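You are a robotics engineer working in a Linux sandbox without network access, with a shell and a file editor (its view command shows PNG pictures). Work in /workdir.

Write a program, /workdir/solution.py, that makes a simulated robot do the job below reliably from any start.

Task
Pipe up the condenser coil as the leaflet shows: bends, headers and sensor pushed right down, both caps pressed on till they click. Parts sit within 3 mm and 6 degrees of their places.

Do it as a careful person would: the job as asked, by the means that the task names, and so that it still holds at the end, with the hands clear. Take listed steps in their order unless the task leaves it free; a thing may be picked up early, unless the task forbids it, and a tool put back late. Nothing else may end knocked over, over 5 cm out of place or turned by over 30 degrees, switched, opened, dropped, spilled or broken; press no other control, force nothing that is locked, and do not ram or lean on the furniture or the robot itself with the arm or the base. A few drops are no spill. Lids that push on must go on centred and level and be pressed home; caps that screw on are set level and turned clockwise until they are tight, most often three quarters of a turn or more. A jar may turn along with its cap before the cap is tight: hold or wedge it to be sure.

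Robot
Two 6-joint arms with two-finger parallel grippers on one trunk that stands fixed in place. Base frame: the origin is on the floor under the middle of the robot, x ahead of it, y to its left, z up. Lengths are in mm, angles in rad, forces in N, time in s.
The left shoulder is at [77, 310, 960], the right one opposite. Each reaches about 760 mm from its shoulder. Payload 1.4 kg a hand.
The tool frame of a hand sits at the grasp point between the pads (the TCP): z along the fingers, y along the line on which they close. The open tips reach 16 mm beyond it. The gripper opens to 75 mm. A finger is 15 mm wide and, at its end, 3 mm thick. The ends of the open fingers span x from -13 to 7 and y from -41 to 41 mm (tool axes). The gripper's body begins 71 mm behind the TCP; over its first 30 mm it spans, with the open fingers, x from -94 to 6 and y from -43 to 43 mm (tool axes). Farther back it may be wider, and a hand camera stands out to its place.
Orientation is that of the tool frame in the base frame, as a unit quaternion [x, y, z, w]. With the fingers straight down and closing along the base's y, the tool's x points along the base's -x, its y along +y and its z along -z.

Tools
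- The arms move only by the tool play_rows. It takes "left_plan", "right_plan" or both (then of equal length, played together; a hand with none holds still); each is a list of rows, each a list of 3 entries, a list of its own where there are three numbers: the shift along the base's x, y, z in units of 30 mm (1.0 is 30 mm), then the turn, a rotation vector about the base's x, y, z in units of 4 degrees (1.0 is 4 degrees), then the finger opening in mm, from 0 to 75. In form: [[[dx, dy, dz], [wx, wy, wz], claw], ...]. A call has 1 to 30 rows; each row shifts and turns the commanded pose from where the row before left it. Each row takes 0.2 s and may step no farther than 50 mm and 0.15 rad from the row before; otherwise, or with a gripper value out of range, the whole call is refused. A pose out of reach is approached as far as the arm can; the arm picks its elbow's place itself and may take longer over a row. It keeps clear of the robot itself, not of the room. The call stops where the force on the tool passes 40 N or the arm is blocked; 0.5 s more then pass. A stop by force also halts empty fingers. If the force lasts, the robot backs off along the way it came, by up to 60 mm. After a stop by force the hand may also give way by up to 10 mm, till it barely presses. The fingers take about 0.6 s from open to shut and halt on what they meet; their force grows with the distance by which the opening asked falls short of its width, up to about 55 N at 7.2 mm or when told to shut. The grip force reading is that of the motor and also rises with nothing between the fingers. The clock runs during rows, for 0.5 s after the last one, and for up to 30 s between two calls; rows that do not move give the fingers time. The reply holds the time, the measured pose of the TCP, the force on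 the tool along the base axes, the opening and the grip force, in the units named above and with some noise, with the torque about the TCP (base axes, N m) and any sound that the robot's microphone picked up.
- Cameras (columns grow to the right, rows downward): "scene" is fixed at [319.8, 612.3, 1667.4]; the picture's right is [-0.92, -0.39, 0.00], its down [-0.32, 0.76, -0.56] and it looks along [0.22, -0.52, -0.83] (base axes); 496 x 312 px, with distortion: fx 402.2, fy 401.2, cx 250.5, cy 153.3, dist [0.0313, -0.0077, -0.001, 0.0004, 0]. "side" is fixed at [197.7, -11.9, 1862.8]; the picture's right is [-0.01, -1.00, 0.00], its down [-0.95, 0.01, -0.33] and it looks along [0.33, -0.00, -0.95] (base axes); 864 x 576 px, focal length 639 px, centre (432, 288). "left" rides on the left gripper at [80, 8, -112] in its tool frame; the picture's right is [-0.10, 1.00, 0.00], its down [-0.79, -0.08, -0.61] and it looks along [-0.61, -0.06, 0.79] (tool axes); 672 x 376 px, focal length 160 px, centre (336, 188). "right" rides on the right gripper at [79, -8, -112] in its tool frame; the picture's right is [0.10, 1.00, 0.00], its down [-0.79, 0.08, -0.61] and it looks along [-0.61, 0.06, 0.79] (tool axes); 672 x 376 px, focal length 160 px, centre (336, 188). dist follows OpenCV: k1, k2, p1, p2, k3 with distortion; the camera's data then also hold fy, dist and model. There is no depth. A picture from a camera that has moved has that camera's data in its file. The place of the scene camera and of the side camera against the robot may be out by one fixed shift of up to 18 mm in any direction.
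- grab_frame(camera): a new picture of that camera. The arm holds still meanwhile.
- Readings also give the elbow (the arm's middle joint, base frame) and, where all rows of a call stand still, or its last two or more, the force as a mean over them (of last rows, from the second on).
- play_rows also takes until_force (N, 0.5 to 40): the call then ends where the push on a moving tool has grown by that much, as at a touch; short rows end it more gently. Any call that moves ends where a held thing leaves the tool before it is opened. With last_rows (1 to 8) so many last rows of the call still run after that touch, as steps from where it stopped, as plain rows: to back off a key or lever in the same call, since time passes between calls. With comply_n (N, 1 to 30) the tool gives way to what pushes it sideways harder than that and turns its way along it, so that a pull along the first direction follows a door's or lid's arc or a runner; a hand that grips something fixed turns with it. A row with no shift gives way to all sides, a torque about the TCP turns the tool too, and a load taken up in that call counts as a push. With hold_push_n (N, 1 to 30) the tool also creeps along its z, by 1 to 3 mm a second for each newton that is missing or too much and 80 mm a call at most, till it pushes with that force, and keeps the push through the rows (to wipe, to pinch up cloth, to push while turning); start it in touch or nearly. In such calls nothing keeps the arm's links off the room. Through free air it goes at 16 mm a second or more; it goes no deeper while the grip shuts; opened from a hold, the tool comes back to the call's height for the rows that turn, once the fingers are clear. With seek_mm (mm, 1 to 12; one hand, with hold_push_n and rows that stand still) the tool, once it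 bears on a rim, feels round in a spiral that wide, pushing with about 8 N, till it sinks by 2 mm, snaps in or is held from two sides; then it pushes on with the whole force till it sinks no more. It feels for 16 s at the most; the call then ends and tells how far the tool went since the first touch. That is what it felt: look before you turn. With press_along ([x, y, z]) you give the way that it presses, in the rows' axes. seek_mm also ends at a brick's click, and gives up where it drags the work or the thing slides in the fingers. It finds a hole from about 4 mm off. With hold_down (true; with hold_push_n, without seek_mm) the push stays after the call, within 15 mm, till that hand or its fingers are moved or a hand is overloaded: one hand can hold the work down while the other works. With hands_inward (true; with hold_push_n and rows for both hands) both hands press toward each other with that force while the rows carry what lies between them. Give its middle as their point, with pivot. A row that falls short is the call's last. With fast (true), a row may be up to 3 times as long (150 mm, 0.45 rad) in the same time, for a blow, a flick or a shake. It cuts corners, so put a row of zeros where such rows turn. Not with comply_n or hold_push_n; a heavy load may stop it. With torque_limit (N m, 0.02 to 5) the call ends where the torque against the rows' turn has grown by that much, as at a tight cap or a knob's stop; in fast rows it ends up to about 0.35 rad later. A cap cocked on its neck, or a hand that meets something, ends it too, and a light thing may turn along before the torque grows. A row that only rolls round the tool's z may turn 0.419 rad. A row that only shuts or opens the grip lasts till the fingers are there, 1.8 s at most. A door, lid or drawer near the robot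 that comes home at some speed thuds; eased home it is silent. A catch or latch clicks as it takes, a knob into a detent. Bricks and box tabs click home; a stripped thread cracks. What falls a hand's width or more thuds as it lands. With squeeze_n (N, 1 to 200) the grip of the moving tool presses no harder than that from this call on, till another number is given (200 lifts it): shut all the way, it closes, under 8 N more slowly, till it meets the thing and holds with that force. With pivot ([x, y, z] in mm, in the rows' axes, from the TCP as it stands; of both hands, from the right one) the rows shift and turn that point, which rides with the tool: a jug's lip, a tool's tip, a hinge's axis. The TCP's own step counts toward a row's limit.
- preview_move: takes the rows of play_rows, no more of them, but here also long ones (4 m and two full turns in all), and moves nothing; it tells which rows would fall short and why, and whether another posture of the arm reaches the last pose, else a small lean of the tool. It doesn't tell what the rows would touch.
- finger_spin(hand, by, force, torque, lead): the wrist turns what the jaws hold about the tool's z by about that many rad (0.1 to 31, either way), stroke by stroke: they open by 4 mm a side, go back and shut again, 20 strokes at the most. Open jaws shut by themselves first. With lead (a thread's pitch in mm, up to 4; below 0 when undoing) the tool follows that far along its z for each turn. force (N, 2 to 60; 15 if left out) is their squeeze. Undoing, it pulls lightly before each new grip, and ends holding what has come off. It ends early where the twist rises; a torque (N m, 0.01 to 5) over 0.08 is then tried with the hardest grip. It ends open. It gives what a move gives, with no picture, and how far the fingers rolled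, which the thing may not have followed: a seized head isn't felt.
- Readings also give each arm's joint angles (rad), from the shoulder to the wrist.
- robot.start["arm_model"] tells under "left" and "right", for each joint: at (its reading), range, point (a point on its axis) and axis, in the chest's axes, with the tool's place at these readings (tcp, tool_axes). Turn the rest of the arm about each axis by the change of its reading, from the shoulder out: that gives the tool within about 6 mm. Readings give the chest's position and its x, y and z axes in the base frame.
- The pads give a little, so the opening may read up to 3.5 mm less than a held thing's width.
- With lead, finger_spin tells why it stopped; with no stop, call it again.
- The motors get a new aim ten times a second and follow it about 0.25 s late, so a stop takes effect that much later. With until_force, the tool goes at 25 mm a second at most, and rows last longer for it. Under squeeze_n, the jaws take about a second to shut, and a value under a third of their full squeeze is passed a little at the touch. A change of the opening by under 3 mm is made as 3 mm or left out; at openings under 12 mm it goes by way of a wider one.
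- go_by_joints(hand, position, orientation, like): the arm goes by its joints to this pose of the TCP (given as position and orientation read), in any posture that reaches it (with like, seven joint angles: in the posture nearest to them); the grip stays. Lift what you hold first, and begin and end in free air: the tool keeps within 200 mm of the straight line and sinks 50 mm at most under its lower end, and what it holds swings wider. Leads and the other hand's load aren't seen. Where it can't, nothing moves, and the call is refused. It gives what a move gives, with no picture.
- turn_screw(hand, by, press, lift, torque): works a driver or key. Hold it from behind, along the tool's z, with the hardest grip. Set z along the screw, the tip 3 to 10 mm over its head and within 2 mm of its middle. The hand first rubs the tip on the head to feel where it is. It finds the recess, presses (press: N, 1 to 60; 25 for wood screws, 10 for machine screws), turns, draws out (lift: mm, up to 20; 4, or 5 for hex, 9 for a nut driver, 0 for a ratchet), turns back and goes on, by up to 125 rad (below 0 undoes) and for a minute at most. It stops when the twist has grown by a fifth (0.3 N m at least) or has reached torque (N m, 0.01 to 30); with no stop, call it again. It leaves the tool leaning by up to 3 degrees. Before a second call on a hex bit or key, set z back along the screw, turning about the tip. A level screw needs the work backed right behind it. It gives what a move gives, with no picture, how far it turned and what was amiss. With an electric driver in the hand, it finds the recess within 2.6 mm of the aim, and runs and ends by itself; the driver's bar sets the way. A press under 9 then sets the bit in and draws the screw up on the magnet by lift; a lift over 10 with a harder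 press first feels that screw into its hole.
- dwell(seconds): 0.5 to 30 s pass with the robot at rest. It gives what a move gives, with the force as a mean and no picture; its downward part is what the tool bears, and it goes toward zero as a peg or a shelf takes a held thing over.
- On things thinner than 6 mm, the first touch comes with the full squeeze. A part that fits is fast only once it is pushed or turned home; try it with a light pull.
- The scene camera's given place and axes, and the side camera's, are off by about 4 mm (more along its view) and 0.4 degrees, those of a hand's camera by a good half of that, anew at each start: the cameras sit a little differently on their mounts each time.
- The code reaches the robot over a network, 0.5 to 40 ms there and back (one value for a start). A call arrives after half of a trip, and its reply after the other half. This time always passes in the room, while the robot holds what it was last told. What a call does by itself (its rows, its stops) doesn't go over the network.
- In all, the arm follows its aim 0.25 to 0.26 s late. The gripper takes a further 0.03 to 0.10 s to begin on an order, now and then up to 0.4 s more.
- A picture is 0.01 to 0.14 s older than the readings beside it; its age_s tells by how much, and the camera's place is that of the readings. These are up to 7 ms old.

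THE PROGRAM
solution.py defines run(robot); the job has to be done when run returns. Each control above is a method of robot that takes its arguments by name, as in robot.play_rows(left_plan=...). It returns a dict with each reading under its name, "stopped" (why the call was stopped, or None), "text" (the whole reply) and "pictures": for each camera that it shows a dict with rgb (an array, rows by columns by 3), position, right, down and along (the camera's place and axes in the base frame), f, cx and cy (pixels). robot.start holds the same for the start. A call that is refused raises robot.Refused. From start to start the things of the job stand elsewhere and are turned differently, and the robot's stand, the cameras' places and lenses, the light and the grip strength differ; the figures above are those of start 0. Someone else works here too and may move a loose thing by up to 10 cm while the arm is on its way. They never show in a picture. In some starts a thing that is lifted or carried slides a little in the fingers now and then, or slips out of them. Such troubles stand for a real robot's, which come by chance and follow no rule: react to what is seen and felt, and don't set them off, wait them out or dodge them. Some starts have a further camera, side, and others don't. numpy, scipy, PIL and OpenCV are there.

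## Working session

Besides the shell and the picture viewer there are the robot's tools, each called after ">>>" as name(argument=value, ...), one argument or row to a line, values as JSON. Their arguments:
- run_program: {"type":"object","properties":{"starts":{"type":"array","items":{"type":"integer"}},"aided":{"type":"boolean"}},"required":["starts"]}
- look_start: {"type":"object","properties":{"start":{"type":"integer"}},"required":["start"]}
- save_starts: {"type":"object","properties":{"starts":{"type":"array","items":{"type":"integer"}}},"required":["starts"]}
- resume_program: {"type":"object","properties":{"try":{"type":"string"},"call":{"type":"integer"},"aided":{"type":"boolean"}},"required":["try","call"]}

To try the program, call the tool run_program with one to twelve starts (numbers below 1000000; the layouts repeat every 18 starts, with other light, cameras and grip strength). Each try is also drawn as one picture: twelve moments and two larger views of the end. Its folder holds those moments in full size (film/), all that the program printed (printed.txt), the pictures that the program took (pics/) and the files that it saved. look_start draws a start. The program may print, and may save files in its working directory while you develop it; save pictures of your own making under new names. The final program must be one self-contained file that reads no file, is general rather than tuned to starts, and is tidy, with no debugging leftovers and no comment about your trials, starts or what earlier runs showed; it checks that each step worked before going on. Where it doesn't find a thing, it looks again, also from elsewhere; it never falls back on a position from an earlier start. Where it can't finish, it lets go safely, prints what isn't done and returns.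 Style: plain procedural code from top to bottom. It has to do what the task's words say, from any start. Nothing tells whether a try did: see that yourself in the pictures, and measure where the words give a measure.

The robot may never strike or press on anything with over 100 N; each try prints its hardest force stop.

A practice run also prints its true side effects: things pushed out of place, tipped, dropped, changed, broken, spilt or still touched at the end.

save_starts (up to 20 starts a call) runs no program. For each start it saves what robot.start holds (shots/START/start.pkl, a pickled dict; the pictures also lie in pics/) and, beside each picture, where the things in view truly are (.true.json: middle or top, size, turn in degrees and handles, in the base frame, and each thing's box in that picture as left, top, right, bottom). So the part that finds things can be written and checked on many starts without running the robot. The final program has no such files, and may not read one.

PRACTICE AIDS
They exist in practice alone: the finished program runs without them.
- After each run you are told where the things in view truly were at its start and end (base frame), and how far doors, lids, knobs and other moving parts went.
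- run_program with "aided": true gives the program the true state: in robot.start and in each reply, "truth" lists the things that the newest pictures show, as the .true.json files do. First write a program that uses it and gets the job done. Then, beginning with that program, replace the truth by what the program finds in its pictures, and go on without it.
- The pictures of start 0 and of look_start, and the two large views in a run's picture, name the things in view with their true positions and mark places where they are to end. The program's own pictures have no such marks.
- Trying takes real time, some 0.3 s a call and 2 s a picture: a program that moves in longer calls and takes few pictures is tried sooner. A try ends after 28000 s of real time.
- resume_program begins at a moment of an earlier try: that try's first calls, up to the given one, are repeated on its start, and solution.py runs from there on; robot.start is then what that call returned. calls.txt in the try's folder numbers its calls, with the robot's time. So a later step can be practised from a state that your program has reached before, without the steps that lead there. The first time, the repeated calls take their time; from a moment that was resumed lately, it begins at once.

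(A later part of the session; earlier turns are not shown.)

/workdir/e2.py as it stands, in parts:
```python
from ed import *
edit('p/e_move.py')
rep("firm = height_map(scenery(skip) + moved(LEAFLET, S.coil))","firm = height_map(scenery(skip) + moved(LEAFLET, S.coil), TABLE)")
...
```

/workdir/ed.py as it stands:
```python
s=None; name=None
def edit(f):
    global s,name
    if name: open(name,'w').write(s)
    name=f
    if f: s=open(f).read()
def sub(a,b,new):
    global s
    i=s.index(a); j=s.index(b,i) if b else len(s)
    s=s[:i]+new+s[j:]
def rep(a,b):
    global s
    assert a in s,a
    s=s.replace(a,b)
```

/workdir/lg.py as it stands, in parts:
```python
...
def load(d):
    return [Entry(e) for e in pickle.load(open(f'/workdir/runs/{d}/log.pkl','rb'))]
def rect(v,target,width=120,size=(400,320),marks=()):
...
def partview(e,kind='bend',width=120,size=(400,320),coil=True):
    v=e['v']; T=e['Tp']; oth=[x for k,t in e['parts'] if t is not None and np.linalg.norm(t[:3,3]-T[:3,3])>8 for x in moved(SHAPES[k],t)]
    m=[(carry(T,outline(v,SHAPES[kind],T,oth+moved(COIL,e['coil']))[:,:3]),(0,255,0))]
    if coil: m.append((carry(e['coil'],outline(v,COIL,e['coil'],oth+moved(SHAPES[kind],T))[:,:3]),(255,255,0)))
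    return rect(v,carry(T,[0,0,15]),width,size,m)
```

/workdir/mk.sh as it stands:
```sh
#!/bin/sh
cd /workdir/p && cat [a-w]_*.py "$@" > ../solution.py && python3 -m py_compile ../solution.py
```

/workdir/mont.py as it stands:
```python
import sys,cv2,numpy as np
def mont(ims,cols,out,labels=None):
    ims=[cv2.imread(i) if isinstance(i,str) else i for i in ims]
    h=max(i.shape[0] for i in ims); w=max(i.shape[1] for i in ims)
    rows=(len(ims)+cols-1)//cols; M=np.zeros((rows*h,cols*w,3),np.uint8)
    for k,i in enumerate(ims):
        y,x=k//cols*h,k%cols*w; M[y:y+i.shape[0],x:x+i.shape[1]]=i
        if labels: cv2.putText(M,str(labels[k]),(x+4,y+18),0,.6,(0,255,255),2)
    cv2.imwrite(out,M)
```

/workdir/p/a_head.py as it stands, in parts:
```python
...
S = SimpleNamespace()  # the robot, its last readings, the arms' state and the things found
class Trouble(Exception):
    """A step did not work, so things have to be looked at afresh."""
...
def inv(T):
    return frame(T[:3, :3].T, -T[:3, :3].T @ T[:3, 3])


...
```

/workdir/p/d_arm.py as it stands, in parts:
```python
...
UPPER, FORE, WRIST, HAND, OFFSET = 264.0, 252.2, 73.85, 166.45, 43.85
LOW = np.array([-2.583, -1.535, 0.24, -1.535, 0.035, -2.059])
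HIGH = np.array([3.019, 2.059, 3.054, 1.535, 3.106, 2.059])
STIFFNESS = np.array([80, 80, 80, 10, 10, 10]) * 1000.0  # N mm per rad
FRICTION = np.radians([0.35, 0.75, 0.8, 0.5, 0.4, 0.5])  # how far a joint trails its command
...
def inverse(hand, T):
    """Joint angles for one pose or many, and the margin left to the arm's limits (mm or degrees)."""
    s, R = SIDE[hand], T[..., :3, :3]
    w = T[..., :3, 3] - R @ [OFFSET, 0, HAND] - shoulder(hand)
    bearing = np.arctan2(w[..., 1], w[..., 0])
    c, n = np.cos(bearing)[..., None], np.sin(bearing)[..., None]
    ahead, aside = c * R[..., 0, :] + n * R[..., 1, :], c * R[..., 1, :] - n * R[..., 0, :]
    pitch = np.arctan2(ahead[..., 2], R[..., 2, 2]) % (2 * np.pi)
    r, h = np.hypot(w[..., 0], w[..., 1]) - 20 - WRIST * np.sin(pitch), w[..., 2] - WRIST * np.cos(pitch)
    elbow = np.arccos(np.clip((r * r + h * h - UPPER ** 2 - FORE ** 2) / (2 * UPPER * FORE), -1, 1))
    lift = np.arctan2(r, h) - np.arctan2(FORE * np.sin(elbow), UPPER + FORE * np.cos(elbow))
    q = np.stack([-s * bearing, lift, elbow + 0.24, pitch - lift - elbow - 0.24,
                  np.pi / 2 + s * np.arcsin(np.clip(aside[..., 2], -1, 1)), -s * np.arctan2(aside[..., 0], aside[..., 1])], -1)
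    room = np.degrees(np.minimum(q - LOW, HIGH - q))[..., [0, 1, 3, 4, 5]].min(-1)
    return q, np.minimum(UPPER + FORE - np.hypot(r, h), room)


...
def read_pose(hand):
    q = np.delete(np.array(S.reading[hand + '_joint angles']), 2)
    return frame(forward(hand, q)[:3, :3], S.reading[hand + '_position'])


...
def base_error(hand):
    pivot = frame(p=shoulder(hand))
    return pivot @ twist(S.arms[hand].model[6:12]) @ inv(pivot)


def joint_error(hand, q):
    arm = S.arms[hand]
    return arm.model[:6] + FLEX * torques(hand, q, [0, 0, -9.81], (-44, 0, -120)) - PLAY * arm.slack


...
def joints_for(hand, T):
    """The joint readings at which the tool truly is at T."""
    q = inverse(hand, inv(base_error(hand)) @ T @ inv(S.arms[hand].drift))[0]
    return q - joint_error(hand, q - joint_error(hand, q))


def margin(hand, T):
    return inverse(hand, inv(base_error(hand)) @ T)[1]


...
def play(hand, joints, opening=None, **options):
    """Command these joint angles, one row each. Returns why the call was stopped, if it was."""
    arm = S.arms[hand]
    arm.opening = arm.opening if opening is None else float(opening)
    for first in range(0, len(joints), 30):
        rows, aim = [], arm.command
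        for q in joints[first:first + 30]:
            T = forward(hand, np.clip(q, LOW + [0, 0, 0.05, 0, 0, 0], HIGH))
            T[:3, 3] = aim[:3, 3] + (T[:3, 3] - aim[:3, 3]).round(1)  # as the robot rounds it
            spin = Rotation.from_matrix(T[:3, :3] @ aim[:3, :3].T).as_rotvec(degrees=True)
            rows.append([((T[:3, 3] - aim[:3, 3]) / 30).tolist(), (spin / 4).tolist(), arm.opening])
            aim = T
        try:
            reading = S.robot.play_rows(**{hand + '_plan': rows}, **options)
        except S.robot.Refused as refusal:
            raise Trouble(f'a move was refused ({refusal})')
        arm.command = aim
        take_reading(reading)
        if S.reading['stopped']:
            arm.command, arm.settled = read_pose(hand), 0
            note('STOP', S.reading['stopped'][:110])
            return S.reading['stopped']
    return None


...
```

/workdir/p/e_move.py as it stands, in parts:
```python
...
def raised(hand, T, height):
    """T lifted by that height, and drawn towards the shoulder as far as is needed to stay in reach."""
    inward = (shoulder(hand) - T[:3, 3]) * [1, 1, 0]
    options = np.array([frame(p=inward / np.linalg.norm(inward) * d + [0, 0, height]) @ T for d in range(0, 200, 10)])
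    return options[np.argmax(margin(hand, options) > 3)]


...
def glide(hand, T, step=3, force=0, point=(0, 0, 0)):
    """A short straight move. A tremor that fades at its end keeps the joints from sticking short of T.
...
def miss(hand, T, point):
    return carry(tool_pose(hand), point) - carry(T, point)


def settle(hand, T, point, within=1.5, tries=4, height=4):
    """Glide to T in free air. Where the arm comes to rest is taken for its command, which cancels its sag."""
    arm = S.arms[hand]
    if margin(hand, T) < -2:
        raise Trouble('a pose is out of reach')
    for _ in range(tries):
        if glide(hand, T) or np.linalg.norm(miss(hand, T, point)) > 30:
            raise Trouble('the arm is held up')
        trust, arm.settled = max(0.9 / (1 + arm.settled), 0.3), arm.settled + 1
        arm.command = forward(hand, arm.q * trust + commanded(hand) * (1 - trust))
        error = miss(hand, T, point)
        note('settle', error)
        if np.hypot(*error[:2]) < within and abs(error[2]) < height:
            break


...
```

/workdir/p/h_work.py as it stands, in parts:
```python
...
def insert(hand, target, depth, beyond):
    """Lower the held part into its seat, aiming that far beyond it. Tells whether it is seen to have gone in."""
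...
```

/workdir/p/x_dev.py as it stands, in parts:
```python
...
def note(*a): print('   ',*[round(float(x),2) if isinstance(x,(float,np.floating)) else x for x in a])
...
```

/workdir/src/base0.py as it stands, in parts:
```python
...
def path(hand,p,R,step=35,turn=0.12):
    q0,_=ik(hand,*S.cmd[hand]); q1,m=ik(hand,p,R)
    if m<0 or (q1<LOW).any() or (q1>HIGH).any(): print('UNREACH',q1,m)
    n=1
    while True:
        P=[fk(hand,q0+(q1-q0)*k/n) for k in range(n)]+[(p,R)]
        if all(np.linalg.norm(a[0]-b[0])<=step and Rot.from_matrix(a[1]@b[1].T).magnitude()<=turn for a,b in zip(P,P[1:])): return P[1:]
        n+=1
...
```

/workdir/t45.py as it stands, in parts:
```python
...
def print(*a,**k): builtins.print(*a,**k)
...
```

View /workdir/v/a.png

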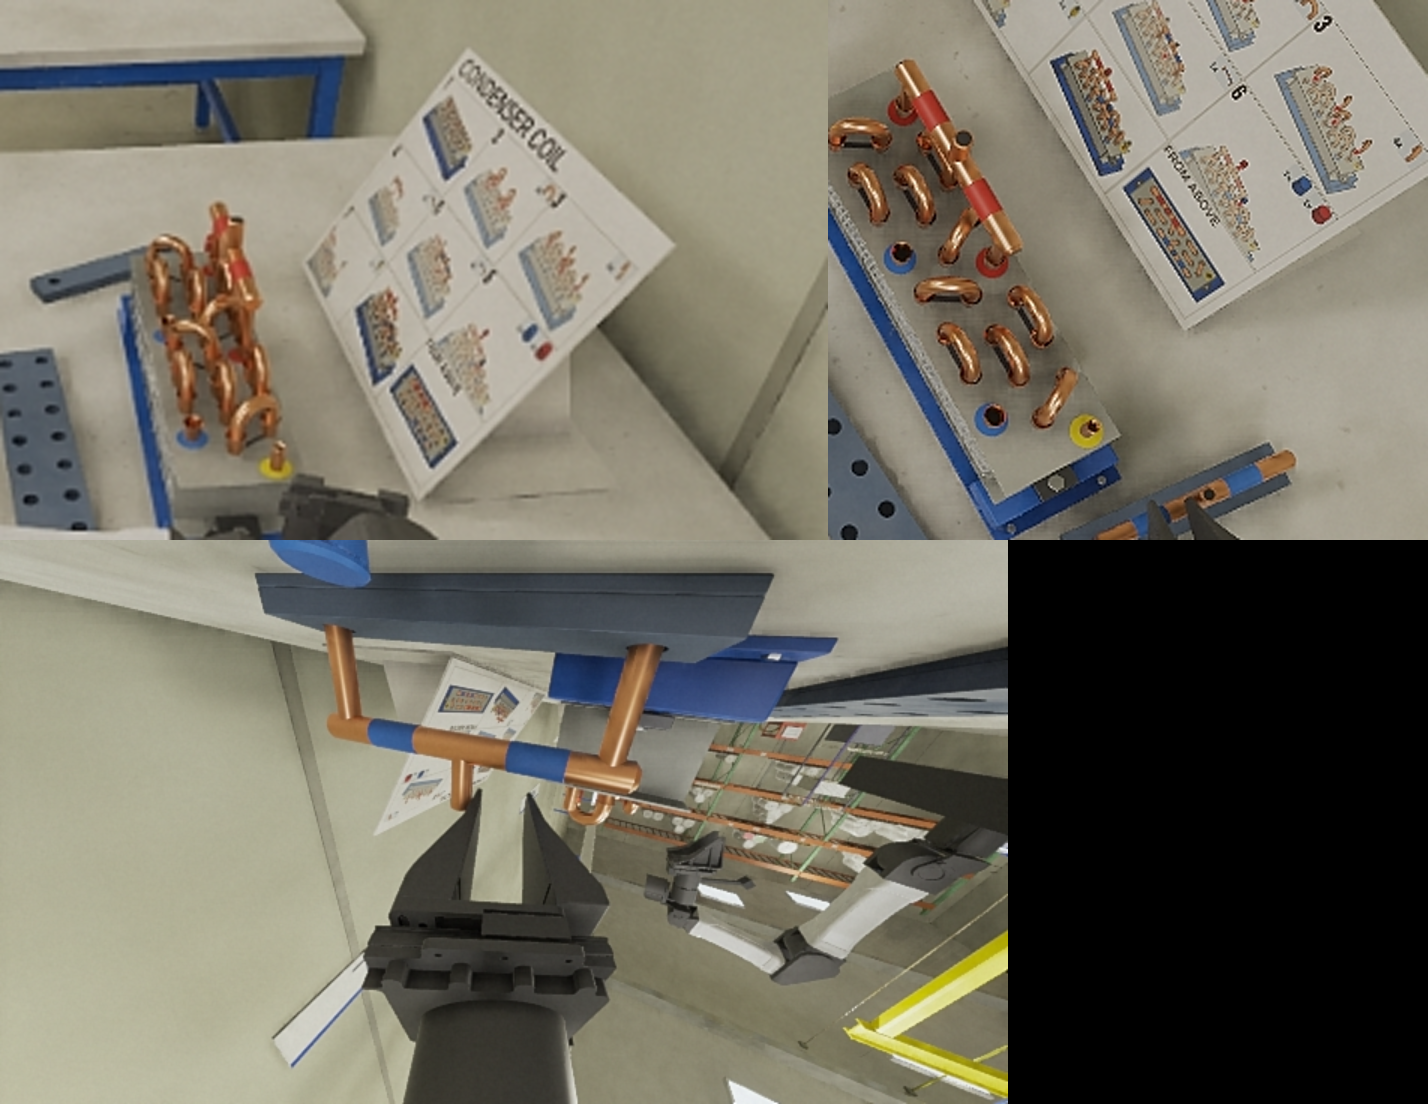

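```bash
cd /workdir; awk '/^PLAN/{c++} c>=3' runs/029_start219/notes.txt | cut -c1-220 | head -60; grep -n "PLAN\|red cap" runs/029_start219/notes.txt | cut -c1-200 | tail -12
```

```text
PLAN 204s VIA bend right 100 [ 486. -164.  747.] lean 0 tilt 0 cant 0 12.7 margin [25. 48.] gap [ 6. 12.] sight 1.0
    found 0.89 169 [-3.04 -0.25 -0.81  0.02 -0.01  0.2 ]
    settle [-0.73  0.38 -1.34]
    found 0.9 181 [ 0.45 -0.4  -0.56 -0.05  0.    0.06]
    settle [-1.03 -0.81 -1.85]
    found 0.9 196 [ 0.17  0.24 -0.75 -0.02 -0.03 -0.12]
    aside [-1.13  0.91 -1.11]
    grip 10.9 12.7
    held True [-0.2  -0.04 -0.11] 0.73 149 [ 0.29  0.54  0.12  0.14 -0.38 -0.33] 10.9
    rest 270.78 [ 370. -240.  740.] 0.0
    held False [0. 0. 0.] 0.67 141 [ 0.52  0.88  0.05  0.22 -0.33  0.35] 10.9
    slid 0.67 141 False [ 0.89 -0.44  0.15] [ 0.26 -0.48  0.33]
    settle [-0.64 -0.82  0.07]
    held False [0. 0. 0.] 0.68 149 [ 0.49  0.86  0.09  0.16 -0.17  0.57] 10.9
    slid 0.73 151 False [ 0.79 -0.41  0.29] [ 0.26 -0.43  0.35]
    stood [-4.39 -0.95  0.42] [0.79 0.4 ]
PLAN 259s  bend right 103 [ 366. -241.  740.] lean 0 tilt 54 cant 0 50.8 margin [22. 28.] gap [6. 4.] sight 1.0
    found 0.99 273 [ 0.64  1.51  0.37  0.06 -0.02  0.  ]
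    settle [0.47 0.52 1.72]
    found 0.99 216 [ 0.2  -0.58 -0.23  0.03  0.    0.07]
    settle [-0.47 -1.24 -0.3 ]
    found 0.98 186 [-0.01 -0.36  0.18  0.02 -0.04 -0.02]
    aside [-0.34  0.93 -0.2 ]
    grip 49.3 50.8
    held True [ 0.08  0.02 -0.29] 0.91 211 [-0.5  -0.56 -0.13  0.64 -0.06  0.43] 49.3
    aim [-1.5  -0.53]
    settle [-1.61  0.73 -5.51]
    held True [ 0.04 -0.3   0.14] 0.89 205 [-0.49 -0.63 -0.14  0.46 -0.04  0.5 ] 49.3
    hover [-1.05  0.03  3.45] [0.87 0.15] 1.18
    settle [-0.78  0.26 -2.02]
    held True [ 0.19 -0.46  0.23] 0.91 191 [-0.48 -0.5  -0.09  0.19 -0.1   0.56] 49.3
    hover [-0.6   0.12 -2.16] [0.47 0.16] 0.66
    sunk [ 0.88 -1.26  9.74] [-0.41 -0.1 ]
    sunk [ 1.08 -1.55  5.19] [-0.89 -0.23]
    held True [ 0.09 -0.03 -0.17] 0.87 143 [-0.47 -0.29  0.07  0.19 -0.22  0.3 ] 49.3
    centred [ 1.56 -0.1   5.44] [-0.39  0.16] 1.62
    held True [ 0.38  0.91 -0.39] 0.86 139 [-0.51 -0.22  0.08  0.12 -0.14  0.35] 49.3
    pushed [ 1.67 -0.04  5.35] [-0.38 -0.14]
    held True [ 0.18  0.99 -0.15] 0.88 146 [-0.56 -0.13  0.07  0.05  0.16  0.26] 49.3
    pushed [ 1.82 -0.01  6.36] [-0.56 -0.59]
    held True [ 0.38  0.83 -0.1 ] 0.85 137 [-0.46 -0.13  0.07  0.01 -0.28  0.21] 49.3
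    pushed [ 1.89 -0.11  5.39] [-0.49  0.05]
    seen bend 1 True 0.98 165 [-0.12  0.09  0.85] [-0.72  0.75]
PLAN 346s  bend left 87 [470.  88. 747.] lean 0 tilt 52 cant 0 50.8 margin [39. 27.] gap [4. 4.] sight 1.0
    found 0.8 128 [ 3.46  2.51 -1.88  0.01 -0.01  0.07]
    settle [ 1.15 -0.68  2.68]
    found 0.66 67 [-0.5  -1.11 -1.14  0.02  0.    0.02]
    settle [-0.73 -0.8   1.78]
    found 0.55 51 [-0.02 -0.88 -1.09  0.02  0.02 -0.03]
    aside [1.76 0.01 2.38]
    settle [-0.68  0.74 -0.06]
    found 0.54 57 [ 0.45 -0.74 -0.36 -0.    0.    0.01]
    aside [-1.17  0.47  1.69]
    settle [-0.14  0.42 -0.05]
    found 0.67 62 [-0.24 -0.77 -0.03 -0.    0.01  0.  ]
    aside [-1.03 -0.97  1.37]
    grip 49.3 50.8
    STOP stopped in row 22 (left hand): the held thing left the tool; the commanded pose is now the measured one
bend: a move was stopped 388.9 ['heard: thud']
    seen bend 2 True 0.26 45 [ 0.01  0.07 -4.41] [1.88 2.89]
2:PLAN 58s VIA bend left 110 [471. 183. 742.] lean 0 tilt 0 cant 0 12.7 margin [32. 39.] gap [ 6. 12.] sight 1.0
19:PLAN 134s  bend left 91 [431. 241. 740.] lean 0 tilt 54 cant 0 50.8 margin [40. 16.] gap [6. 4.] sight 1.0
42:PLAN 204s VIA bend right 100 [ 486. -164.  747.] lean 0 tilt 0 cant 0 12.7 margin [25. 48.] gap [ 6. 12.] sight 1.0
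58:PLAN 259s  bend right 103 [ 366. -241.  740.] lean 0 tilt 54 cant 0 50.8 margin [22. 28.] gap [6. 4.] sight 1.0
85:PLAN 346s  bend left 87 [470.  88. 747.] lean 0 tilt 52 cant 0 50.8 margin [39. 27.] gap [4. 4.] sight 1.0
205:PLAN 3867s  inlet header left 90 [698. 257. 745.] lean 0 tilt 68 cant 0 15.8 margin [54. 25.] gap [ 4. 12.] sight 1.0
230:PLAN 3940s  outlet header right 150 [ 671. -265.  745.] lean 0 tilt 64 cant 0 12.7 margin [43. 67.] gap [ 6. 12.] sight 1.0
265:red cap: the part is out of reach 4056.5 []
269:red cap: the part is out of reach 4172.3 []
273:red cap: the part is out of reach 4290.9 []
277:PLAN 4410s  blue cap right 103 [ 728. -412.  741.] lean 0 tilt 52 cant 0 18 margin [19. 42.] gap [4. 8.] sight 1.0
308:PLAN 4516s  sensor right 112 [ 475. -393.  741.] lean 0 tilt 46 cant 0 15.7 margin [63. 27.] gap [12.  8.] sight 1.0
```

```bash
cd /workdir; sed -n 100,125p runs/029_start219/notes.txt | cut -c1-250; sed -n 262,270p runs/029_start219/notes.txt | cut -c1-250; python3 - <<'EOF'
from lg import *
L=load('029_start219')
ims=[]
for e in L:
    if 385<e['time']<560 and e['tag'] in('stray','close'):
        ims.append(partview(e,'bend',140,(400,320),False) if e['tag']=='stray' else rect(e['v'],[660,45,845],140,(400,320)))
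        tr=[a for a in e['truth'] or [] if a['tilt']>5]
builtins.print(tr,len(ims))
mont(ims[:12],4,'v/a.png')
EOF
```

```text
bend: a move was stopped 388.9 ['heard: thud']
    seen bend 2 True 0.26 45 [ 0.01  0.07 -4.41] [1.88 2.89]
    seen bend 1 True 0.22 20 [-0.02 -0.16 -7.73] [-0.75  0.35]
    seen bend 1 True 0.15 11 [ 0.01 -0.11 -0.08] [-0.01 -0.86]
    survey [('bend', 1)] inl 0.49 0.74 out 0.62 0.80 ben 0.61 0.81 ben 0.58 0.83 ben 0.57 0.80 ben 0.56 0.80 ben 0.55 0.83 ben 0.55 0.85 ben 0.54 0.79 red 0.82 0.83 blu 0.90 0.90 sen 0.71 0.79
    maybe bend 0.79 [637.05  43.22 842.01]
    stray bend 0.62 153 [656.54  54.84 841.89] [ 0.01 -1.   -0.01] flat 0.6 147
    maybe bend 0.43 [620.57  12.92 866.12]
    stray bend 0.67 200 [656.36  55.74 842.86] [-0.   -1.   -0.06] flat 0.66 179
bend: the part is out of reach 548.4 ['heard: thud']
    survey [('bend', 1)] inl 0.49 0.76 out 0.61 0.85 ben 0.61 0.78 ben 0.58 0.77 ben 0.57 0.81 ben 0.56 0.80 ben 0.56 0.84 ben 0.55 0.81 ben 0.55 0.75 red 0.82 0.79 blu 0.90 0.97 sen 0.70 0.78
    maybe bend 0.79 [637.24  43.34 842.48]
    stray bend 0.69 178 [656.61  55.15 842.05] [ 0.02  1.   -0.02] flat 0.66 169
bend: the part is out of reach 697.6 ['heard: thud']
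    survey [('bend', 1)] inl 0.46 0.65 out 0.61 0.84 ben 0.58 0.78 ben 0.54 0.75 ben 0.53 0.69 ben 0.53 0.75 ben 0.52 0.84 ben 0.52 0.70 ben 0.51 0.76 red 0.81 0.82 blu 0.90 0.94 sen 0.63 0.78
    maybe bend 0.77 [636.54  43.19 844.27]
    stray bend 0.67 176 [656.17  55.88 841.87] [ 0.01 -1.   -0.01] flat 0.68 172
bend: the part is out of reach 840.6 ['heard: thud']
    survey [('bend', 1)] inl 0.49 0.75 out 0.61 0.85 ben 0.61 0.77 ben 0.58 0.80 ben 0.58 0.76 ben 0.56 0.80 ben 0.55 0.84 ben 0.55 0.85 ben 0.55 0.73 red 0.82 0.81 blu 0.90 0.98 sen 0.70 0.80
    maybe bend 0.79 [636.47  42.71 843.39]
    stray bend 0.76 202 [656.68  55.1  842.01] [ 0.02  1.   -0.02] flat 0.72 184
bend: the part is out of reach 980.8 ['heard: thud']
    survey [('bend', 1)] inl 0.48 0.75 out 0.62 0.87 ben 0.61 0.75 ben 0.58 0.80 ben 0.57 0.75 ben 0.56 0.79 ben 0.55 0.80 ben 0.55 0.77 ben 0.55 0.85 red 0.82 0.82 blu 0.90 0.98 sen 0.71 0.79
    maybe bend 0.79 [637.18  43.24 842.8 ]
    stray bend 0.65 177 [656.37  55.87 841.87] [ 0.    1.   -0.01] flat 0.6 162
bend: the part is out of reach 1123.8 ['heard: thud']
    held True [ 0.68 -1.21  0.  ] 0.85 496 [ 1.15 -1.23  0.05 -1.43 -0.59 -0.41] 11.5
    centred [-0.13 -0.48  0.58] [0.01 0.03] 0.8
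    seen outlet header 1 True 0.84 437 [ 0.09 -0.15  0.67] [ 0.08 -0.01]
red cap: the part is out of reach 4056.5 []
    survey [('bend', 1)] ben 0.60 0.80 ben 0.56 0.80 ben 0.56 0.79 ben 0.55 0.76 ben 0.55 0.80 ben 0.55 0.80 ben 0.53 0.74 red 0.82 0.72 blu 0.84 0.97 sen 0.71 0.69
    maybe bend 0.76 [636.49  43.34 841.79]
    stray bend 0.71 177 [656.53  54.95 841.4 ] [-0.01  1.    0.01] flat 0.68 175
red cap: the part is out of reach 4172.3 []
    survey [('bend', 1)] ben 0.61 0.76 ben 0.56 0.79 ben 0.56 0.80 ben 0.56 0.76 ben 0.55 0.82 ben 0.54 0.77 ben 0.54 0.78 red 0.82 0.73 blu 0.88 0.98 sen 0.71 0.69
[{'name': 'copper coil bend', 'centre': [650.0, 44.0, 841.0], 'size': [51.0, 13.0, 43.0], 'yaw': 121.0, 'tilt': 91, 'foot_top_z': [834.0, 848.0]}] 14
```

View /workdir/v/a.png

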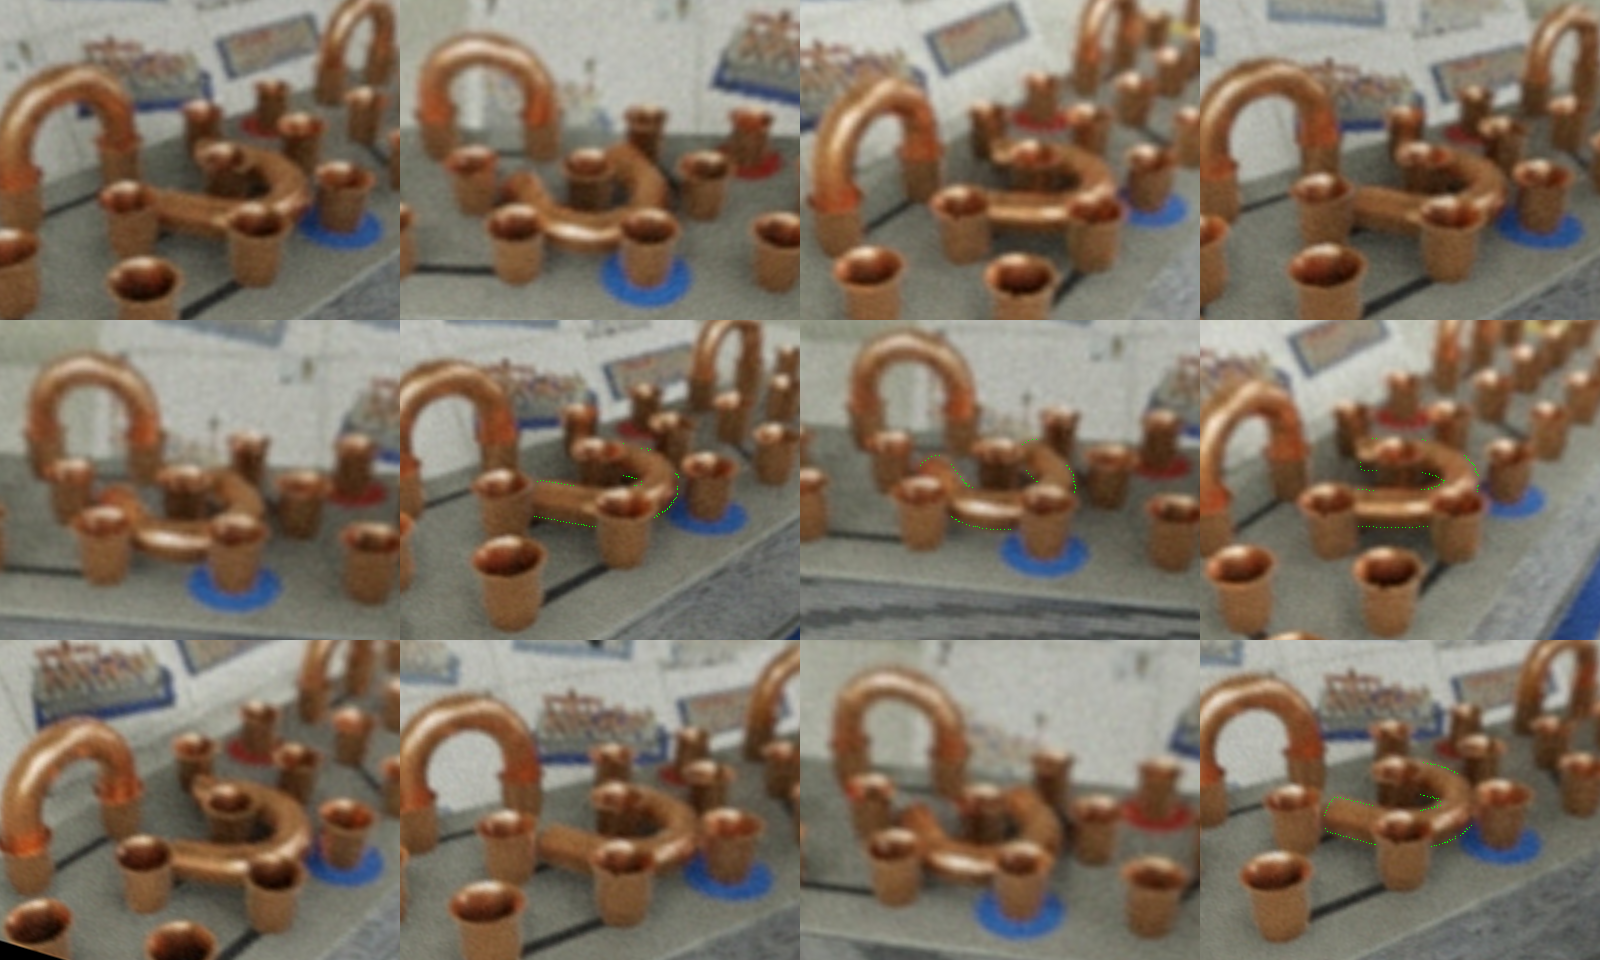

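```bash
cd /workdir; grep -H "held thing left" runs/0*/notes.txt runs/0*/printed.txt 2>/dev/null | grep -v "028_" | cut -c1-150; for r in 026_start113 027_start206 029_start219; do echo == $r; awk '/^PLAN/{c++; p=$0} /held thing left/{print c, p}' runs/$r/notes.txt | cut -c1-170; done; awk '$2>370 && $2<400' runs/029_start219/calls.txt
cat > p/x10.py <<'EOF'
def run(robot):
    print(robot.start['text'])
EOF
./mk.sh x_dev.py x10.py
```

```text
runs/025_start113/notes.txt:    STOP stopped in row 12 (right hand): the held thing left the tool; the commanded pose is now the measured one
runs/026_start113/notes.txt:    STOP stopped in row 12 (left hand): the held thing left the tool; the commanded pose is now the measured one
runs/027_start205/notes.txt:    STOP stopped in row 22 (left hand): the held thing left the tool; the commanded pose is now the measured one
runs/027_start205/notes.txt:    STOP stopped in row 1 (left hand): the held thing left the tool; the commanded pose is now the measured one
runs/027_start206/notes.txt:    STOP stopped in row 5 (left hand): the held thing left the tool; the commanded pose is now the measured one
runs/027_start206/notes.txt:    STOP stopped in row 11 (left hand): the held thing left the tool; the commanded pose is now the measured one
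runs/027_start207/notes.txt:    STOP stopped in row 16 (left hand): the held thing left the tool; the commanded pose is now the measured one
runs/027_start211/notes.txt:    STOP stopped in row 10 (left hand): the held thing left the tool; the commanded pose is now the measured one
runs/029_start219/notes.txt:    STOP stopped in row 22 (left hand): the held thing left the tool; the commanded pose is now the measured one
== 026_start113
10 PLAN 933s VIA [370.  30.] bend left 117 [483. 241. 746.] tilt 0 cant 0 12.7 margin [34. 36.] gap [ 4. 12.]
== 027_start206
7 PLAN 535s  bend left 111 [478. -76. 747.] tilt 42 cant 0 12.7 margin [55. 31.] gap [6. 6.]
11 PLAN 1255s  inlet header left 87 [767. 345. 746.] tilt 72 cant 0 15.8 margin [11. 29.] gap [ 2. 12.]
== 029_start219
5 PLAN 346s  bend left 87 [470.  88. 747.] lean 0 tilt 52 cant 0 50.8 margin [39. 27.] gap [4. 4.] sight 1.0
126 371.8 s play_rows
127 371.9 s grab_frame
128 375.9 s play_rows
129 376.0 s grab_frame
130 377.7 s play_rows
131 383.3 s play_rows
132 388.9 s play_rows
133 395.2 s play_rows
134 396.6 s play_rows
135 399.1 s play_rows
136 399.2 s grab_frame
```

>>> resume_program(
  try="029_start219",
  call=132,
)

```text
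start 219: the program ran to its end; ended at 389 s after 0 calls; force stops 0; side effects: none; picture: runs/031_start219/film.png
truly, at the start (base frame, mm): copper coil bend middle [482.0, 182.0, 761.0], turned 100.0 degrees; copper coil bend middle [482.0, 87.0, 766.0], turned 3.0 degrees; copper coil bend middle [485.0, 46.0, 766.0], turned 3.0 degrees; copper coil bend middle [487.0, 4.0, 766.0], turned 3.0 degrees; copper coil bend middle [490.0, -38.0, 766.0], turned 3.0 degrees; copper coil bend middle [492.0, -80.0, 766.0], turned 3.0 degrees; copper coil bend middle [495.0, -122.0, 766.0], turned 3.0 degrees; copper coil bend middle [497.0, -164.0, 766.0], turned 3.0 degrees; copper coil bend middle [500.0, -206.0, 766.0], turned 3.0 degrees; copper coil bend middle [502.0, -248.0, 766.0], turned 3.0 degrees; inlet header middle [708.0, 255.0, 793.0], turned -20.0 degrees; outlet header middle [683.0, -265.0, 793.0], turned 9.0 degrees; yellow coil sensor middle [486.0, -394.0, 767.0], turned -92.0 degrees; red header cap middle [561.0, 242.0, 749.0], turned -120.0 degrees; blue header cap middle [765.0, -412.0, 749.0], turned -10.0 degrees; bend holder block middle [491.0, -59.0, 747.0], turned -87.0 degrees
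truly, at the end (base frame, mm): copper coil bend middle [688.0, 86.0, 862.0], turned -90.0 degrees; copper coil bend middle [650.0, 44.0, 841.0], turned 121.0 degrees; copper coil bend middle [485.0, 46.0, 766.0], turned 3.0 degrees; copper coil bend middle [487.0, 4.0, 766.0], turned 3.0 degrees; copper coil bend middle [490.0, -38.0, 766.0], turned 3.0 degrees; copper coil bend middle [492.0, -80.0, 766.0], turned 3.0 degrees; copper coil bend middle [495.0, -122.0, 766.0], turned 3.0 degrees; copper coil bend middle [688.0, -66.0, 862.0], turned -90.0 degrees; copper coil bend middle [500.0, -206.0, 766.0], turned 3.0 degrees; copper coil bend middle [502.0, -248.0, 766.0], turned 3.0 degrees; inlet header middle [708.0, 255.0, 793.0], turned -20.0 degrees; outlet header middle [683.0, -265.0, 793.0], turned 9.0 degrees; yellow coil sensor middle [486.0, -394.0, 767.0], turned -92.0 degrees; red header cap middle [561.0, 242.0, 749.0], turned -120.0 degrees; blue header cap middle [765.0, -412.0, 749.0], turned -10.0 degrees; header holder block middle [708.0, 255.0, 747.0], turned -110.0 degrees
time: 388.9
left_position: [655.8, 75.6, 921.3]
left_orientation: [0.004, 0.912, 0.008, 0.411]
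left_contact_force: [1.2, -0.9, -0.6]
left_torque: [-0.03, 0.01, -0.02]
left_width: 0.0
left_finger_force: 39.2
left_joint angles: [0.426, 1.018, 0.0, 0.724, 0.602, 1.895, 0.278]
left_elbow: [283.0, 199.0, 1098.9]
right_position: [349.4, -371.3, 1014.2]
right_orientation: [0.035, 0.995, 0.004, 0.098]
right_contact_force: [1.2, 0.3, -0.4]
right_torque: [-0.01, 0.0, -0.01]
right_width: 65.3
right_finger_force: 0.0
right_joint angles: [-0.244, 0.096, 0.0, 1.573, 1.281, 1.522, -0.169]
right_elbow: [104.0, -311.0, 1223.1]
left joints allow a turn about the tool's z of: [2.269, -1.745]
chest position: [0.0, -0.0, 960.0]
chest axes: [[1.0, 0.0, 0.0], [0.0, 1.0, 0.0], [0.0, 0.0, 1.0]]
heard: thud
stopped in row 22 (left hand): the held thing left the tool; the commanded pose is now the measured one
```

```bash
cd /workdir; for r in 025_start113 026_start113 027_start205 027_start206 027_start207 027_start211; do echo == $r; grep -B4 -A1 -m1 "held thing left" runs/$r/notes.txt | cut -c1-170; awk '/^PLAN/{c++; p=$0} /held thing left/{print c, p}' runs/$r/notes.txt | cut -c1-170; done
```

```text
== 025_start113
    found 0.5 52 [ 0.19  0.43 -0.04 -0.02  0.02  0.1 ] [14.81 -0.71 13.85]
    settle [-0.52  0.23  1.16]
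    found 0.67 83 [-0.22  0.46  0.44  0.02 -0.01 -0.  ] [-0.87 -0.01  0.85]
    grip 49.1 50.8
    STOP stopped in row 12 (right hand): the held thing left the tool; the commanded pose is now the measured one
bend: the part could not be lifted 180.2 []
2 PLAN 154s  bend right 92 [ 499. -137.  745.] tilt 52 cant 0 50.8 margin [29. 24.] gap [2. 4.]
== 026_start113
    found 0.92 203 [ 0.27 -1.23 -1.33 -0.14  0.01 -0.21] [-0.33  0.22 28.55]
    settle [0.71 0.52 0.16]
    found 0.87 199 [ 0.24  0.38 -0.71  0.01 -0.04  0.06] [0.41 0.08 1.09]
    grip 11.1 12.7
    STOP stopped in row 12 (left hand): the held thing left the tool; the commanded pose is now the measured one
bend: a move was stopped 960.3 []
10 PLAN 933s VIA [370.  30.] bend left 117 [483. 241. 746.] tilt 0 cant 0 12.7 margin [34. 36.] gap [ 4. 12.]
== 027_start205
    held True [ 0.06  0.04 -0.07] 0.88 174 [ 0.36 -0.74 -0.29  0.79 -0.22  0.76] 48.6
    hover [-1.15  0.23 -0.93] [-0.17  0.02] 1.21
    sunk [-0.74 -0.02 10.01] [-0.63  0.08]
    sunk [ 1.54  0.03 10.79] [-1.2   0.17]
    STOP stopped in row 22 (left hand): the held thing left the tool; the commanded pose is now the measured one
    wiggled [-4.7   0.16 19.76] [ 0.82 -0.73]
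1 PLAN 58s  bend left 92 [493. 148. 747.] tilt 50 cant 0 50.8 margin [39. 28.] gap [4. 2.]
2 PLAN 257s  bend left 92 [496. 107. 746.] tilt 56 cant 0 50.8 margin [34. 51.] gap [4. 2.]
== 027_start206
    found 0.92 195 [ 1.72  1.18 -3.03  0.15 -0.01  0.18] [21.38  2.15 23.67]
    settle [-0.87  1.47 -1.2 ]
    found 0.85 167 [ 0.08 -0.61 -0.24 -0.06  0.01 -0.16] [-1.46 -1.93 -0.  ]
    grip 11.2 12.7
    STOP stopped in row 5 (left hand): the held thing left the tool; the commanded pose is now the measured one
bend: a move was stopped 567.2 []
7 PLAN 535s  bend left 111 [478. -76. 747.] tilt 42 cant 0 12.7 margin [55. 31.] gap [6. 6.]
11 PLAN 1255s  inlet header left 87 [767. 345. 746.] tilt 72 cant 0 15.8 margin [11. 29.] gap [ 2. 12.]
== 027_start207
    settle [ 1.68 -0.76  2.02]
    settle [ 0.68 -0.86 -0.07]
    found 0.81 77 [ 0.04  0.55 -1.21 -0.04 -0.01 -0.07] [ 0.11 -0.72  1.3 ]
    grip 48.8 50.8
    STOP stopped in row 16 (left hand): the held thing left the tool; the commanded pose is now the measured one
bend: a move was stopped 340.8 []
3 PLAN 269s  bend left 80 [486. 167. 745.] tilt 51 cant 0 50.8 margin [14. 14.] gap [2. 4.]
== 027_start211
    hover [-1.09  0.19 -1.71] [ 0.39 -0.07] 1.18
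    sunk [ 4.46 -0.48 12.14] [-1.7   0.51]
    sunk [ 2.1   1.31 10.78] [-1.22  0.25]
    wiggled [-2.35  1.37  2.96] [0.1  0.02]
    STOP stopped in row 10 (left hand): the held thing left the tool; the commanded pose is now the measured one
bend: the part is not in the hand 126.3 []
1 PLAN 57s  bend left 105 [504. 147. 747.] tilt 56 cant 0 50.8 margin [28. 22.] gap [4. 4.]
```

```bash
cd /workdir; cat > /tmp/e.py <<'EOF'
import sys; sys.path.insert(0,'/workdir')
from ed import *
edit('p/d_arm.py')
rep("""LOW = np.array([-2.583, -1.535, 0.24, -1.535, 0.035, -2.059])
HIGH = np.array([3.019, 2.059, 3.054, 1.535, 3.106, 2.059])
""","""LOW = np.radians([-147, -87, 16.6, -87, 3, -116.5])
HIGH = np.radians([172, 117, 174, 87, 177, 116.5])
BERTH = np.array([0, 0, -90, 0, 18, 0])  # degrees to keep from these limits: the elbow may be straight, the wrist not
""")
rep('''"""Joint angles for one pose or many, and the margin left to the arm's limits (mm or degrees)."""''','''"""Joint angles for one pose or many, and the reach that the arm has to spare."""''')
rep("""    room = np.degrees(np.minimum(q - LOW, HIGH - q))[..., [0, 1, 3, 4, 5]].min(-1)
    return q, np.minimum(UPPER + FORE - np.hypot(r, h), room)
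""","""    return q, UPPER + FORE - np.hypot(r, h)
""")
rep("""    return q - joint_error(hand, q - joint_error(hand, q))


def margin(hand, T):
    return inverse(hand, inv(base_error(hand)) @ T)[1]
""","""    return np.clip(q - joint_error(hand, q - joint_error(hand, q)), LOW, HIGH)


def margin(hand, T):
    \"\"\"How far poses are from the end of the arm's reach (mm) and from the limits of its joints (degrees).\"\"\"
    q, reach = inverse(hand, inv(base_error(hand)) @ T)
    q = q - S.arms[hand].model[:6]
    return np.minimum(reach, (np.degrees(np.minimum(q - LOW, HIGH - q)) - BERTH).min(-1))
""")
rep("np.clip(q, LOW + [0, 0, 0.05, 0, 0, 0], HIGH)","np.clip(q, LOW, HIGH)")
rep("""        if S.reading['stopped']:
            arm.command, arm.settled = read_pose(hand), 0
            note('STOP', S.reading['stopped'][:110])
            return S.reading['stopped']
""","""        if reading['stopped'] or 'out of reach' in reading['text']:  # the robot goes on from where it has got to
            arm.command, arm.settled = read_pose(hand), 0
            note('STOP', reading['stopped'] or reading['text'][reading['text'].index('out of reach'):][:150])
        if reading['stopped']:
            return reading['stopped']
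""")
edit('p/e_move.py')
rep("return options[np.argmax(margin(hand, options) > 3)]","return options[np.argmax(inverse(hand, inv(base_error(hand)) @ options)[1] > 3)]")
rep("""        if glide(hand, T) or np.linalg.norm(miss(hand, T, point)) > 30:
            raise Trouble('the arm is held up')
""","""        if glide(hand, T) or np.linalg.norm(miss(hand, T, point)) > 30:
            arm.command, arm.settled = read_pose(hand), 0
            raise Trouble('the arm is held up')
""")
edit(None)
EOF
python3 /tmp/e.py; cat t25.py; grep -n "inverse(" p/[a-w]_*.py | cut -c1-160
```

```text
from t15 import *
def full(s):
    jobs=scene(s,False)
    B=[p.T[:2,3] for p in S.parts if p.kind=='bend' and p.T[2,3]>743]
    (x,y),(a,b),yaw=cv2.minAreaRect(np.array(B,np.float32)); 
    if a<b: a,yaw=b,yaw+90
    S.fixtures+=moved(box(SLATE,(-a/2-21,-34,TABLE),(a/2+21,34,BLOCK)),at(x,y,0,yaw))
    return jobs
def upto(jobs,n):
    for j in jobs[:n]:
        p=[p for p in S.parts if p.kind==j.kind and not p.done][0]; p.T=j.seat; p.done=p.seated=True
if __name__=='__main__':
    jobs=full(3); upto(jobs,12)
    cap=[p for p in S.parts if p.kind=='red cap'][0]; print(cap.T[:3,3],S.coil[:3,3])
    maps=relief(); im=np.clip((maps[0]-735)*1.5,0,255).astype(np.uint8); cv2.imwrite('v/a.png',cv2.resize(im[130:380,300:620][::-1,::-1],None,fx=3,fy=3,interpolation=0))
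    for hand in SIDE:
      for h in (5,8,11):
        print(hand,h)
        for t in range(0,70,6):
            G=pinches(range(-180,180,10),[t],h,22); P=cap.T[:3,3]; poses=at(*P)@np.array([g.T for g in G])
            c=clearance(maps,poses,gripper_points(38)); r=reach_merit(hand,poses)
            print('%2d'%t,''.join(' ' if b<0 else '.' if a<0 else str(int(min(a,9))) for a,b in zip(c,r)))
p/d_arm.py:35:def inverse(hand, T):
p/d_arm.py:75:    q = inverse(hand, T)[0]
p/d_arm.py:103:    q = inverse(hand, inv(base_error(hand)) @ T @ inv(S.arms[hand].drift))[0]
p/d_arm.py:109:    q, reach = inverse(hand, inv(base_error(hand)) @ T)
p/d_arm.py:118:        arm.q = inverse(hand, read_pose(hand))[0]
p/d_arm.py:123:    return inverse(hand, S.arms[hand].command)[0]
p/d_arm.py:169:    arm.q, arm.drift = inverse(hand, v.T @ inv(arm.mount))[0], np.eye(4)
p/e_move.py:102:    return options[np.argmax(inverse(hand, inv(base_error(hand)) @ options)[1] > 3)]
```

```bash
cd /workdir; (timeout 570 python3 t17.py 0 1 2 3 4 5 6 7 8 > /tmp/a1.txt 2>&1 & timeout 570 python3 t17.py 9 10 11 12 13 14 15 16 17 > /tmp/a2.txt 2>&1; wait); cat /tmp/a1.txt /tmp/a2.txt | cut -c1-150
```

```text
== 0 [652.  55.]
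   7s
== 1 [586.   1.]
   6s
== 2 [667.   7.]
0 1s 0 PLAN 0s VIA bend right 100 [ 482. -122.  745.] lean 0 tilt 0 cant 0 12.7 margin [24. 46.] gap [ 6. 12.] sight 1.0
1 0s 0 PLAN 0s  bend right 91 [ 430. -270.  740.] lean 0 tilt 54 cant 0 50.8 margin [40. 13.] gap [6. 4.] sight 1.0
0 1s 0 PLAN 0s VIA bend right 100 [ 484. -164.  745.] lean 0 tilt 0 cant 0 12.7 margin [28. 43.] gap [ 6. 12.] sight 1.0
1 0s 0 PLAN 0s  bend right 101 [ 430. -270.  740.] lean 0 tilt 48 cant 0 50.8 margin [25. 28.] gap [6. 4.] sight 1.0
0 0s 0 PLAN 0s  red cap left 69 [705. 344. 740.] lean 0 tilt 54 cant 0 21.3 margin [37. 10.] gap [4. 8.] sight 1.0
   8s
== 3 [664. -14.]
0 1s 0 PLAN 0s VIA bend right 100 [ 497. -164.  745.] lean 0 tilt 0 cant 0 12.7 margin [24. 23.] gap [ 6. 12.] sight 1.0
1 0s 0 PLAN 0s  bend right 100 [ 430. -240.  740.] lean 0 tilt 54 cant 0 50.8 margin [31. 24.] gap [6. 4.] sight 1.0
0 1s 0 PLAN 0s VIA bend right 100 [ 500. -206.  745.] lean 0 tilt 0 cant 0 12.7 margin [26. 23.] gap [ 6. 12.] sight 1.0
1 0s 0 PLAN 0s  bend right 101 [ 430. -240.  740.] lean 0 tilt 46 cant 0 50.8 margin [49. 31.] gap [6. 4.] sight 1.0
0 1s 0 PLAN 0s VIA bend left 82 [492. -80. 745.] lean 0 tilt 34 cant 0 50.8 margin [30. 26.] gap [2. 8.] sight 1.0
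1 0s 0 PLAN 0s  bend left 99 [430. 240. 740.] lean 0 tilt 54 cant 0 12.7 margin [35. 28.] gap [6. 6.] sight 1.0
0 3s 0 PLAN 0s  red cap left 25 [561. 242. 740.] lean 0 tilt 56 cant 0 21.3 margin [26. 14.] gap [0. 8.] sight 1.0
   11s
== 4 [643.  97.]
0 0s 0 PLAN 0s  inlet header left 55 [740. 392. 745.] lean 0 tilt 76 cant 0 15.8 margin [7. 5.] gap [4. 8.] sight 1.0
   5s
== 5 [646.  16.]
0 1s 0 PLAN 0s VIA bend left 100 [471. 221. 745.] lean 0 tilt 0 cant 0 12.7 margin [34. 43.] gap [ 6. 12.] sight 1.0
1 0s 0 PLAN 0s  bend left 101 [400. 240. 740.] lean 0 tilt 48 cant 0 50.8 margin [41. 26.] gap [6. 4.] sight 1.0
   6s
== 6 [664.   1.]
0 2s 6 PLAN 0s VIA inlet header left 84 [752. 279. 745.] lean 0 tilt 60 cant 0 15.8 margin [20. 39.] gap [ 4. 12.] sight 1.0
1 0s 0 PLAN 0s  inlet header left 102 [370. 240. 740.] lean 0 tilt 60 cant 0 15.8 margin [32. 30.] gap [ 4. 12.] sight 1.0
   9s
== 7 [631.  58.]
0 0s 0 PLAN 0s  bend right 61 [ 514. -221.  745.] lean 0 tilt 56 cant 0 50.8 margin [ 8. 26.] gap [2. 4.] sight 1.0
0 1s 0 PLAN 0s VIA bend left 80 [ 507. -137.  745.] lean 0 tilt 46 cant 0 50.8 margin [24. 24.] gap [2. 8.] sight 1.0
1 0s 0 PLAN 0s  bend left 98 [430. 240. 740.] lean 0 tilt 39 cant 0 12.7 margin [53. 29.] gap [4. 6.] sight 1.0
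0 2s 0 PLAN 0s VIA outlet header right 96 [ 742. -208.  745.] lean 0 tilt 60 cant 0 12.7 margin [26. 26.] gap [ 6. 12.] sight 1.0
1 0s 0 PLAN 0s  outlet header left 109 [430. 210. 740.] lean 0 tilt 44 cant 0 12.7 margin [28. 30.] gap [ 6. 12.] sight 1.0
   7s
== 8 [655.  49.]
   7s
== 9 [661.  94.]
0 2s 0 PLAN 0s VIA bend left 110 [477. 308. 740.] lean 0 tilt 34 cant 0 50.8 margin [33. 56.] gap [6. 8.] sight 1.0
1 0s 0 PLAN 0s  bend left 51 [482. 191. 745.] lean 0 tilt 56 cant 0 50.8 margin [13. 10.] gap [2. 4.] sight 1.0
   7s
== 10 [655. -17.]
0 0s 0 PLAN 0s  outlet header right 74 [ 718. -252.  745.] lean 0 tilt 68 cant 0 12.7 margin [11.  8.] gap [ 6. 12.] sight 1.0
   5s
== 11 [655.  79.]
0 1s 0 PLAN 0s VIA bend left 100 [509. 306. 745.] lean 0 tilt 0 cant 0 12.7 margin [26. 42.] gap [ 6. 12.] sight 1.0
1 0s 0 PLAN 0s  bend left 101 [430. 240. 740.] lean 0 tilt 46 cant 0 50.8 margin [49. 30.] gap [6. 4.] sight 1.0
0 2s 0 PLAN 0s VIA bend left 100 [504. 265. 745.] lean 0 tilt 0 cant 0 12.7 margin [27. 42.] gap [ 6. 12.] sight 1.0
1 1s 0 PLAN 0s  bend left 34 [430. 240. 740.] lean 0 tilt 56 cant 0 50.8 margin [26.  8.] gap [0. 4.] sight 1.0
   10s
== 12 [601.  46.]
   5s
== 13 [637. -50.]
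0 1s 0 PLAN 0s VIA bend right 67 [ 565. -234.  740.] lean 0 tilt 34 cant 0 50.8 margin [66. 21.] gap [0. 8.] sight 1.0
1 0s 0 PLAN 0s  bend right 101 [ 430. -270.  740.] lean 0 tilt 39 cant 0 12.7 margin [65. 30.] gap [6. 6.] sight 1.0
   7s
== 14 [652. 100.]
0 1s 0 PLAN 0s VIA bend left 110 [ 472. -112.  740.] lean 0 tilt 36 cant 0 50.8 margin [24. 34.] gap [6. 8.] sight 1.0
1 0s 0 PLAN 0s  bend left 102 [400. 240. 740.] lean 0 tilt 44 cant 0 50.8 margin [26. 29.] gap [6. 4.] sight 1.0
0 1s 0 PLAN 0s VIA bend left 100 [491. 319. 745.] lean 0 tilt 0 cant 0 12.7 margin [31. 47.] gap [ 6. 12.] sight 1.0
1 0s 0 PLAN 0s  bend left 92 [400. 240. 740.] lean 0 tilt 54 cant 0 50.8 margin [20. 14.] gap [6. 4.] sight 1.0
   7s
== 15 [637.  97.]
0 1s 0 PLAN 0s VIA bend left 103 [ 478. -153.  740.] lean 0 tilt 51 cant 0 12.7 margin [60. 24.] gap [ 6. 12.] sight 1.0
1 0s 0 PLAN 0s  bend left 102 [430. 240. 740.] lean 0 tilt 40 cant 0 50.8 margin [41. 26.] gap [6. 4.] sight 1.0
0 1s 0 PLAN 0s VIA bend left 100 [497. 167. 745.] lean 0 tilt 0 cant 0 12.7 margin [24. 45.] gap [ 6. 12.] sight 1.0
1 0s 0 PLAN 0s  bend left 100 [430. 240. 740.] lean 0 tilt 54 cant 0 50.8 margin [37. 25.] gap [6. 4.] sight 1.0
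0 0s 19 PLAN 0s  outlet header right 76 [ 690. -159.  745.] lean 0 tilt 60 cant 0 12.7 margin [31. 34.] gap [ 6. 12.] sight 1.0
   8s
== 16 [607. -11.]
0 0s 0 PLAN 0s  outlet header right 77 [ 735. -272.  745.] lean 0 tilt 64 cant 0 12.7 margin [11.  9.] gap [ 6. 12.] sight 1.0
   7s
== 17 [607.  31.]
0 1s 0 PLAN 0s  bend left 86 [488. -82. 740.] lean 0 tilt 38 cant 0 50.8 margin [61. 26.] gap [6. 4.] sight 0.6
0 1s 0 PLAN 0s VIA bend right 82 [454. 105. 745.] lean 0 tilt 34 cant 0 50.8 margin [42. 36.] gap [2. 8.] sight 1.0
1 0s 0 PLAN 0s  bend right 98 [ 400. -240.  740.] lean 0 tilt 36 cant 0 12.7 margin [55. 29.] gap [4. 6.] sight 1.0
   6s
```

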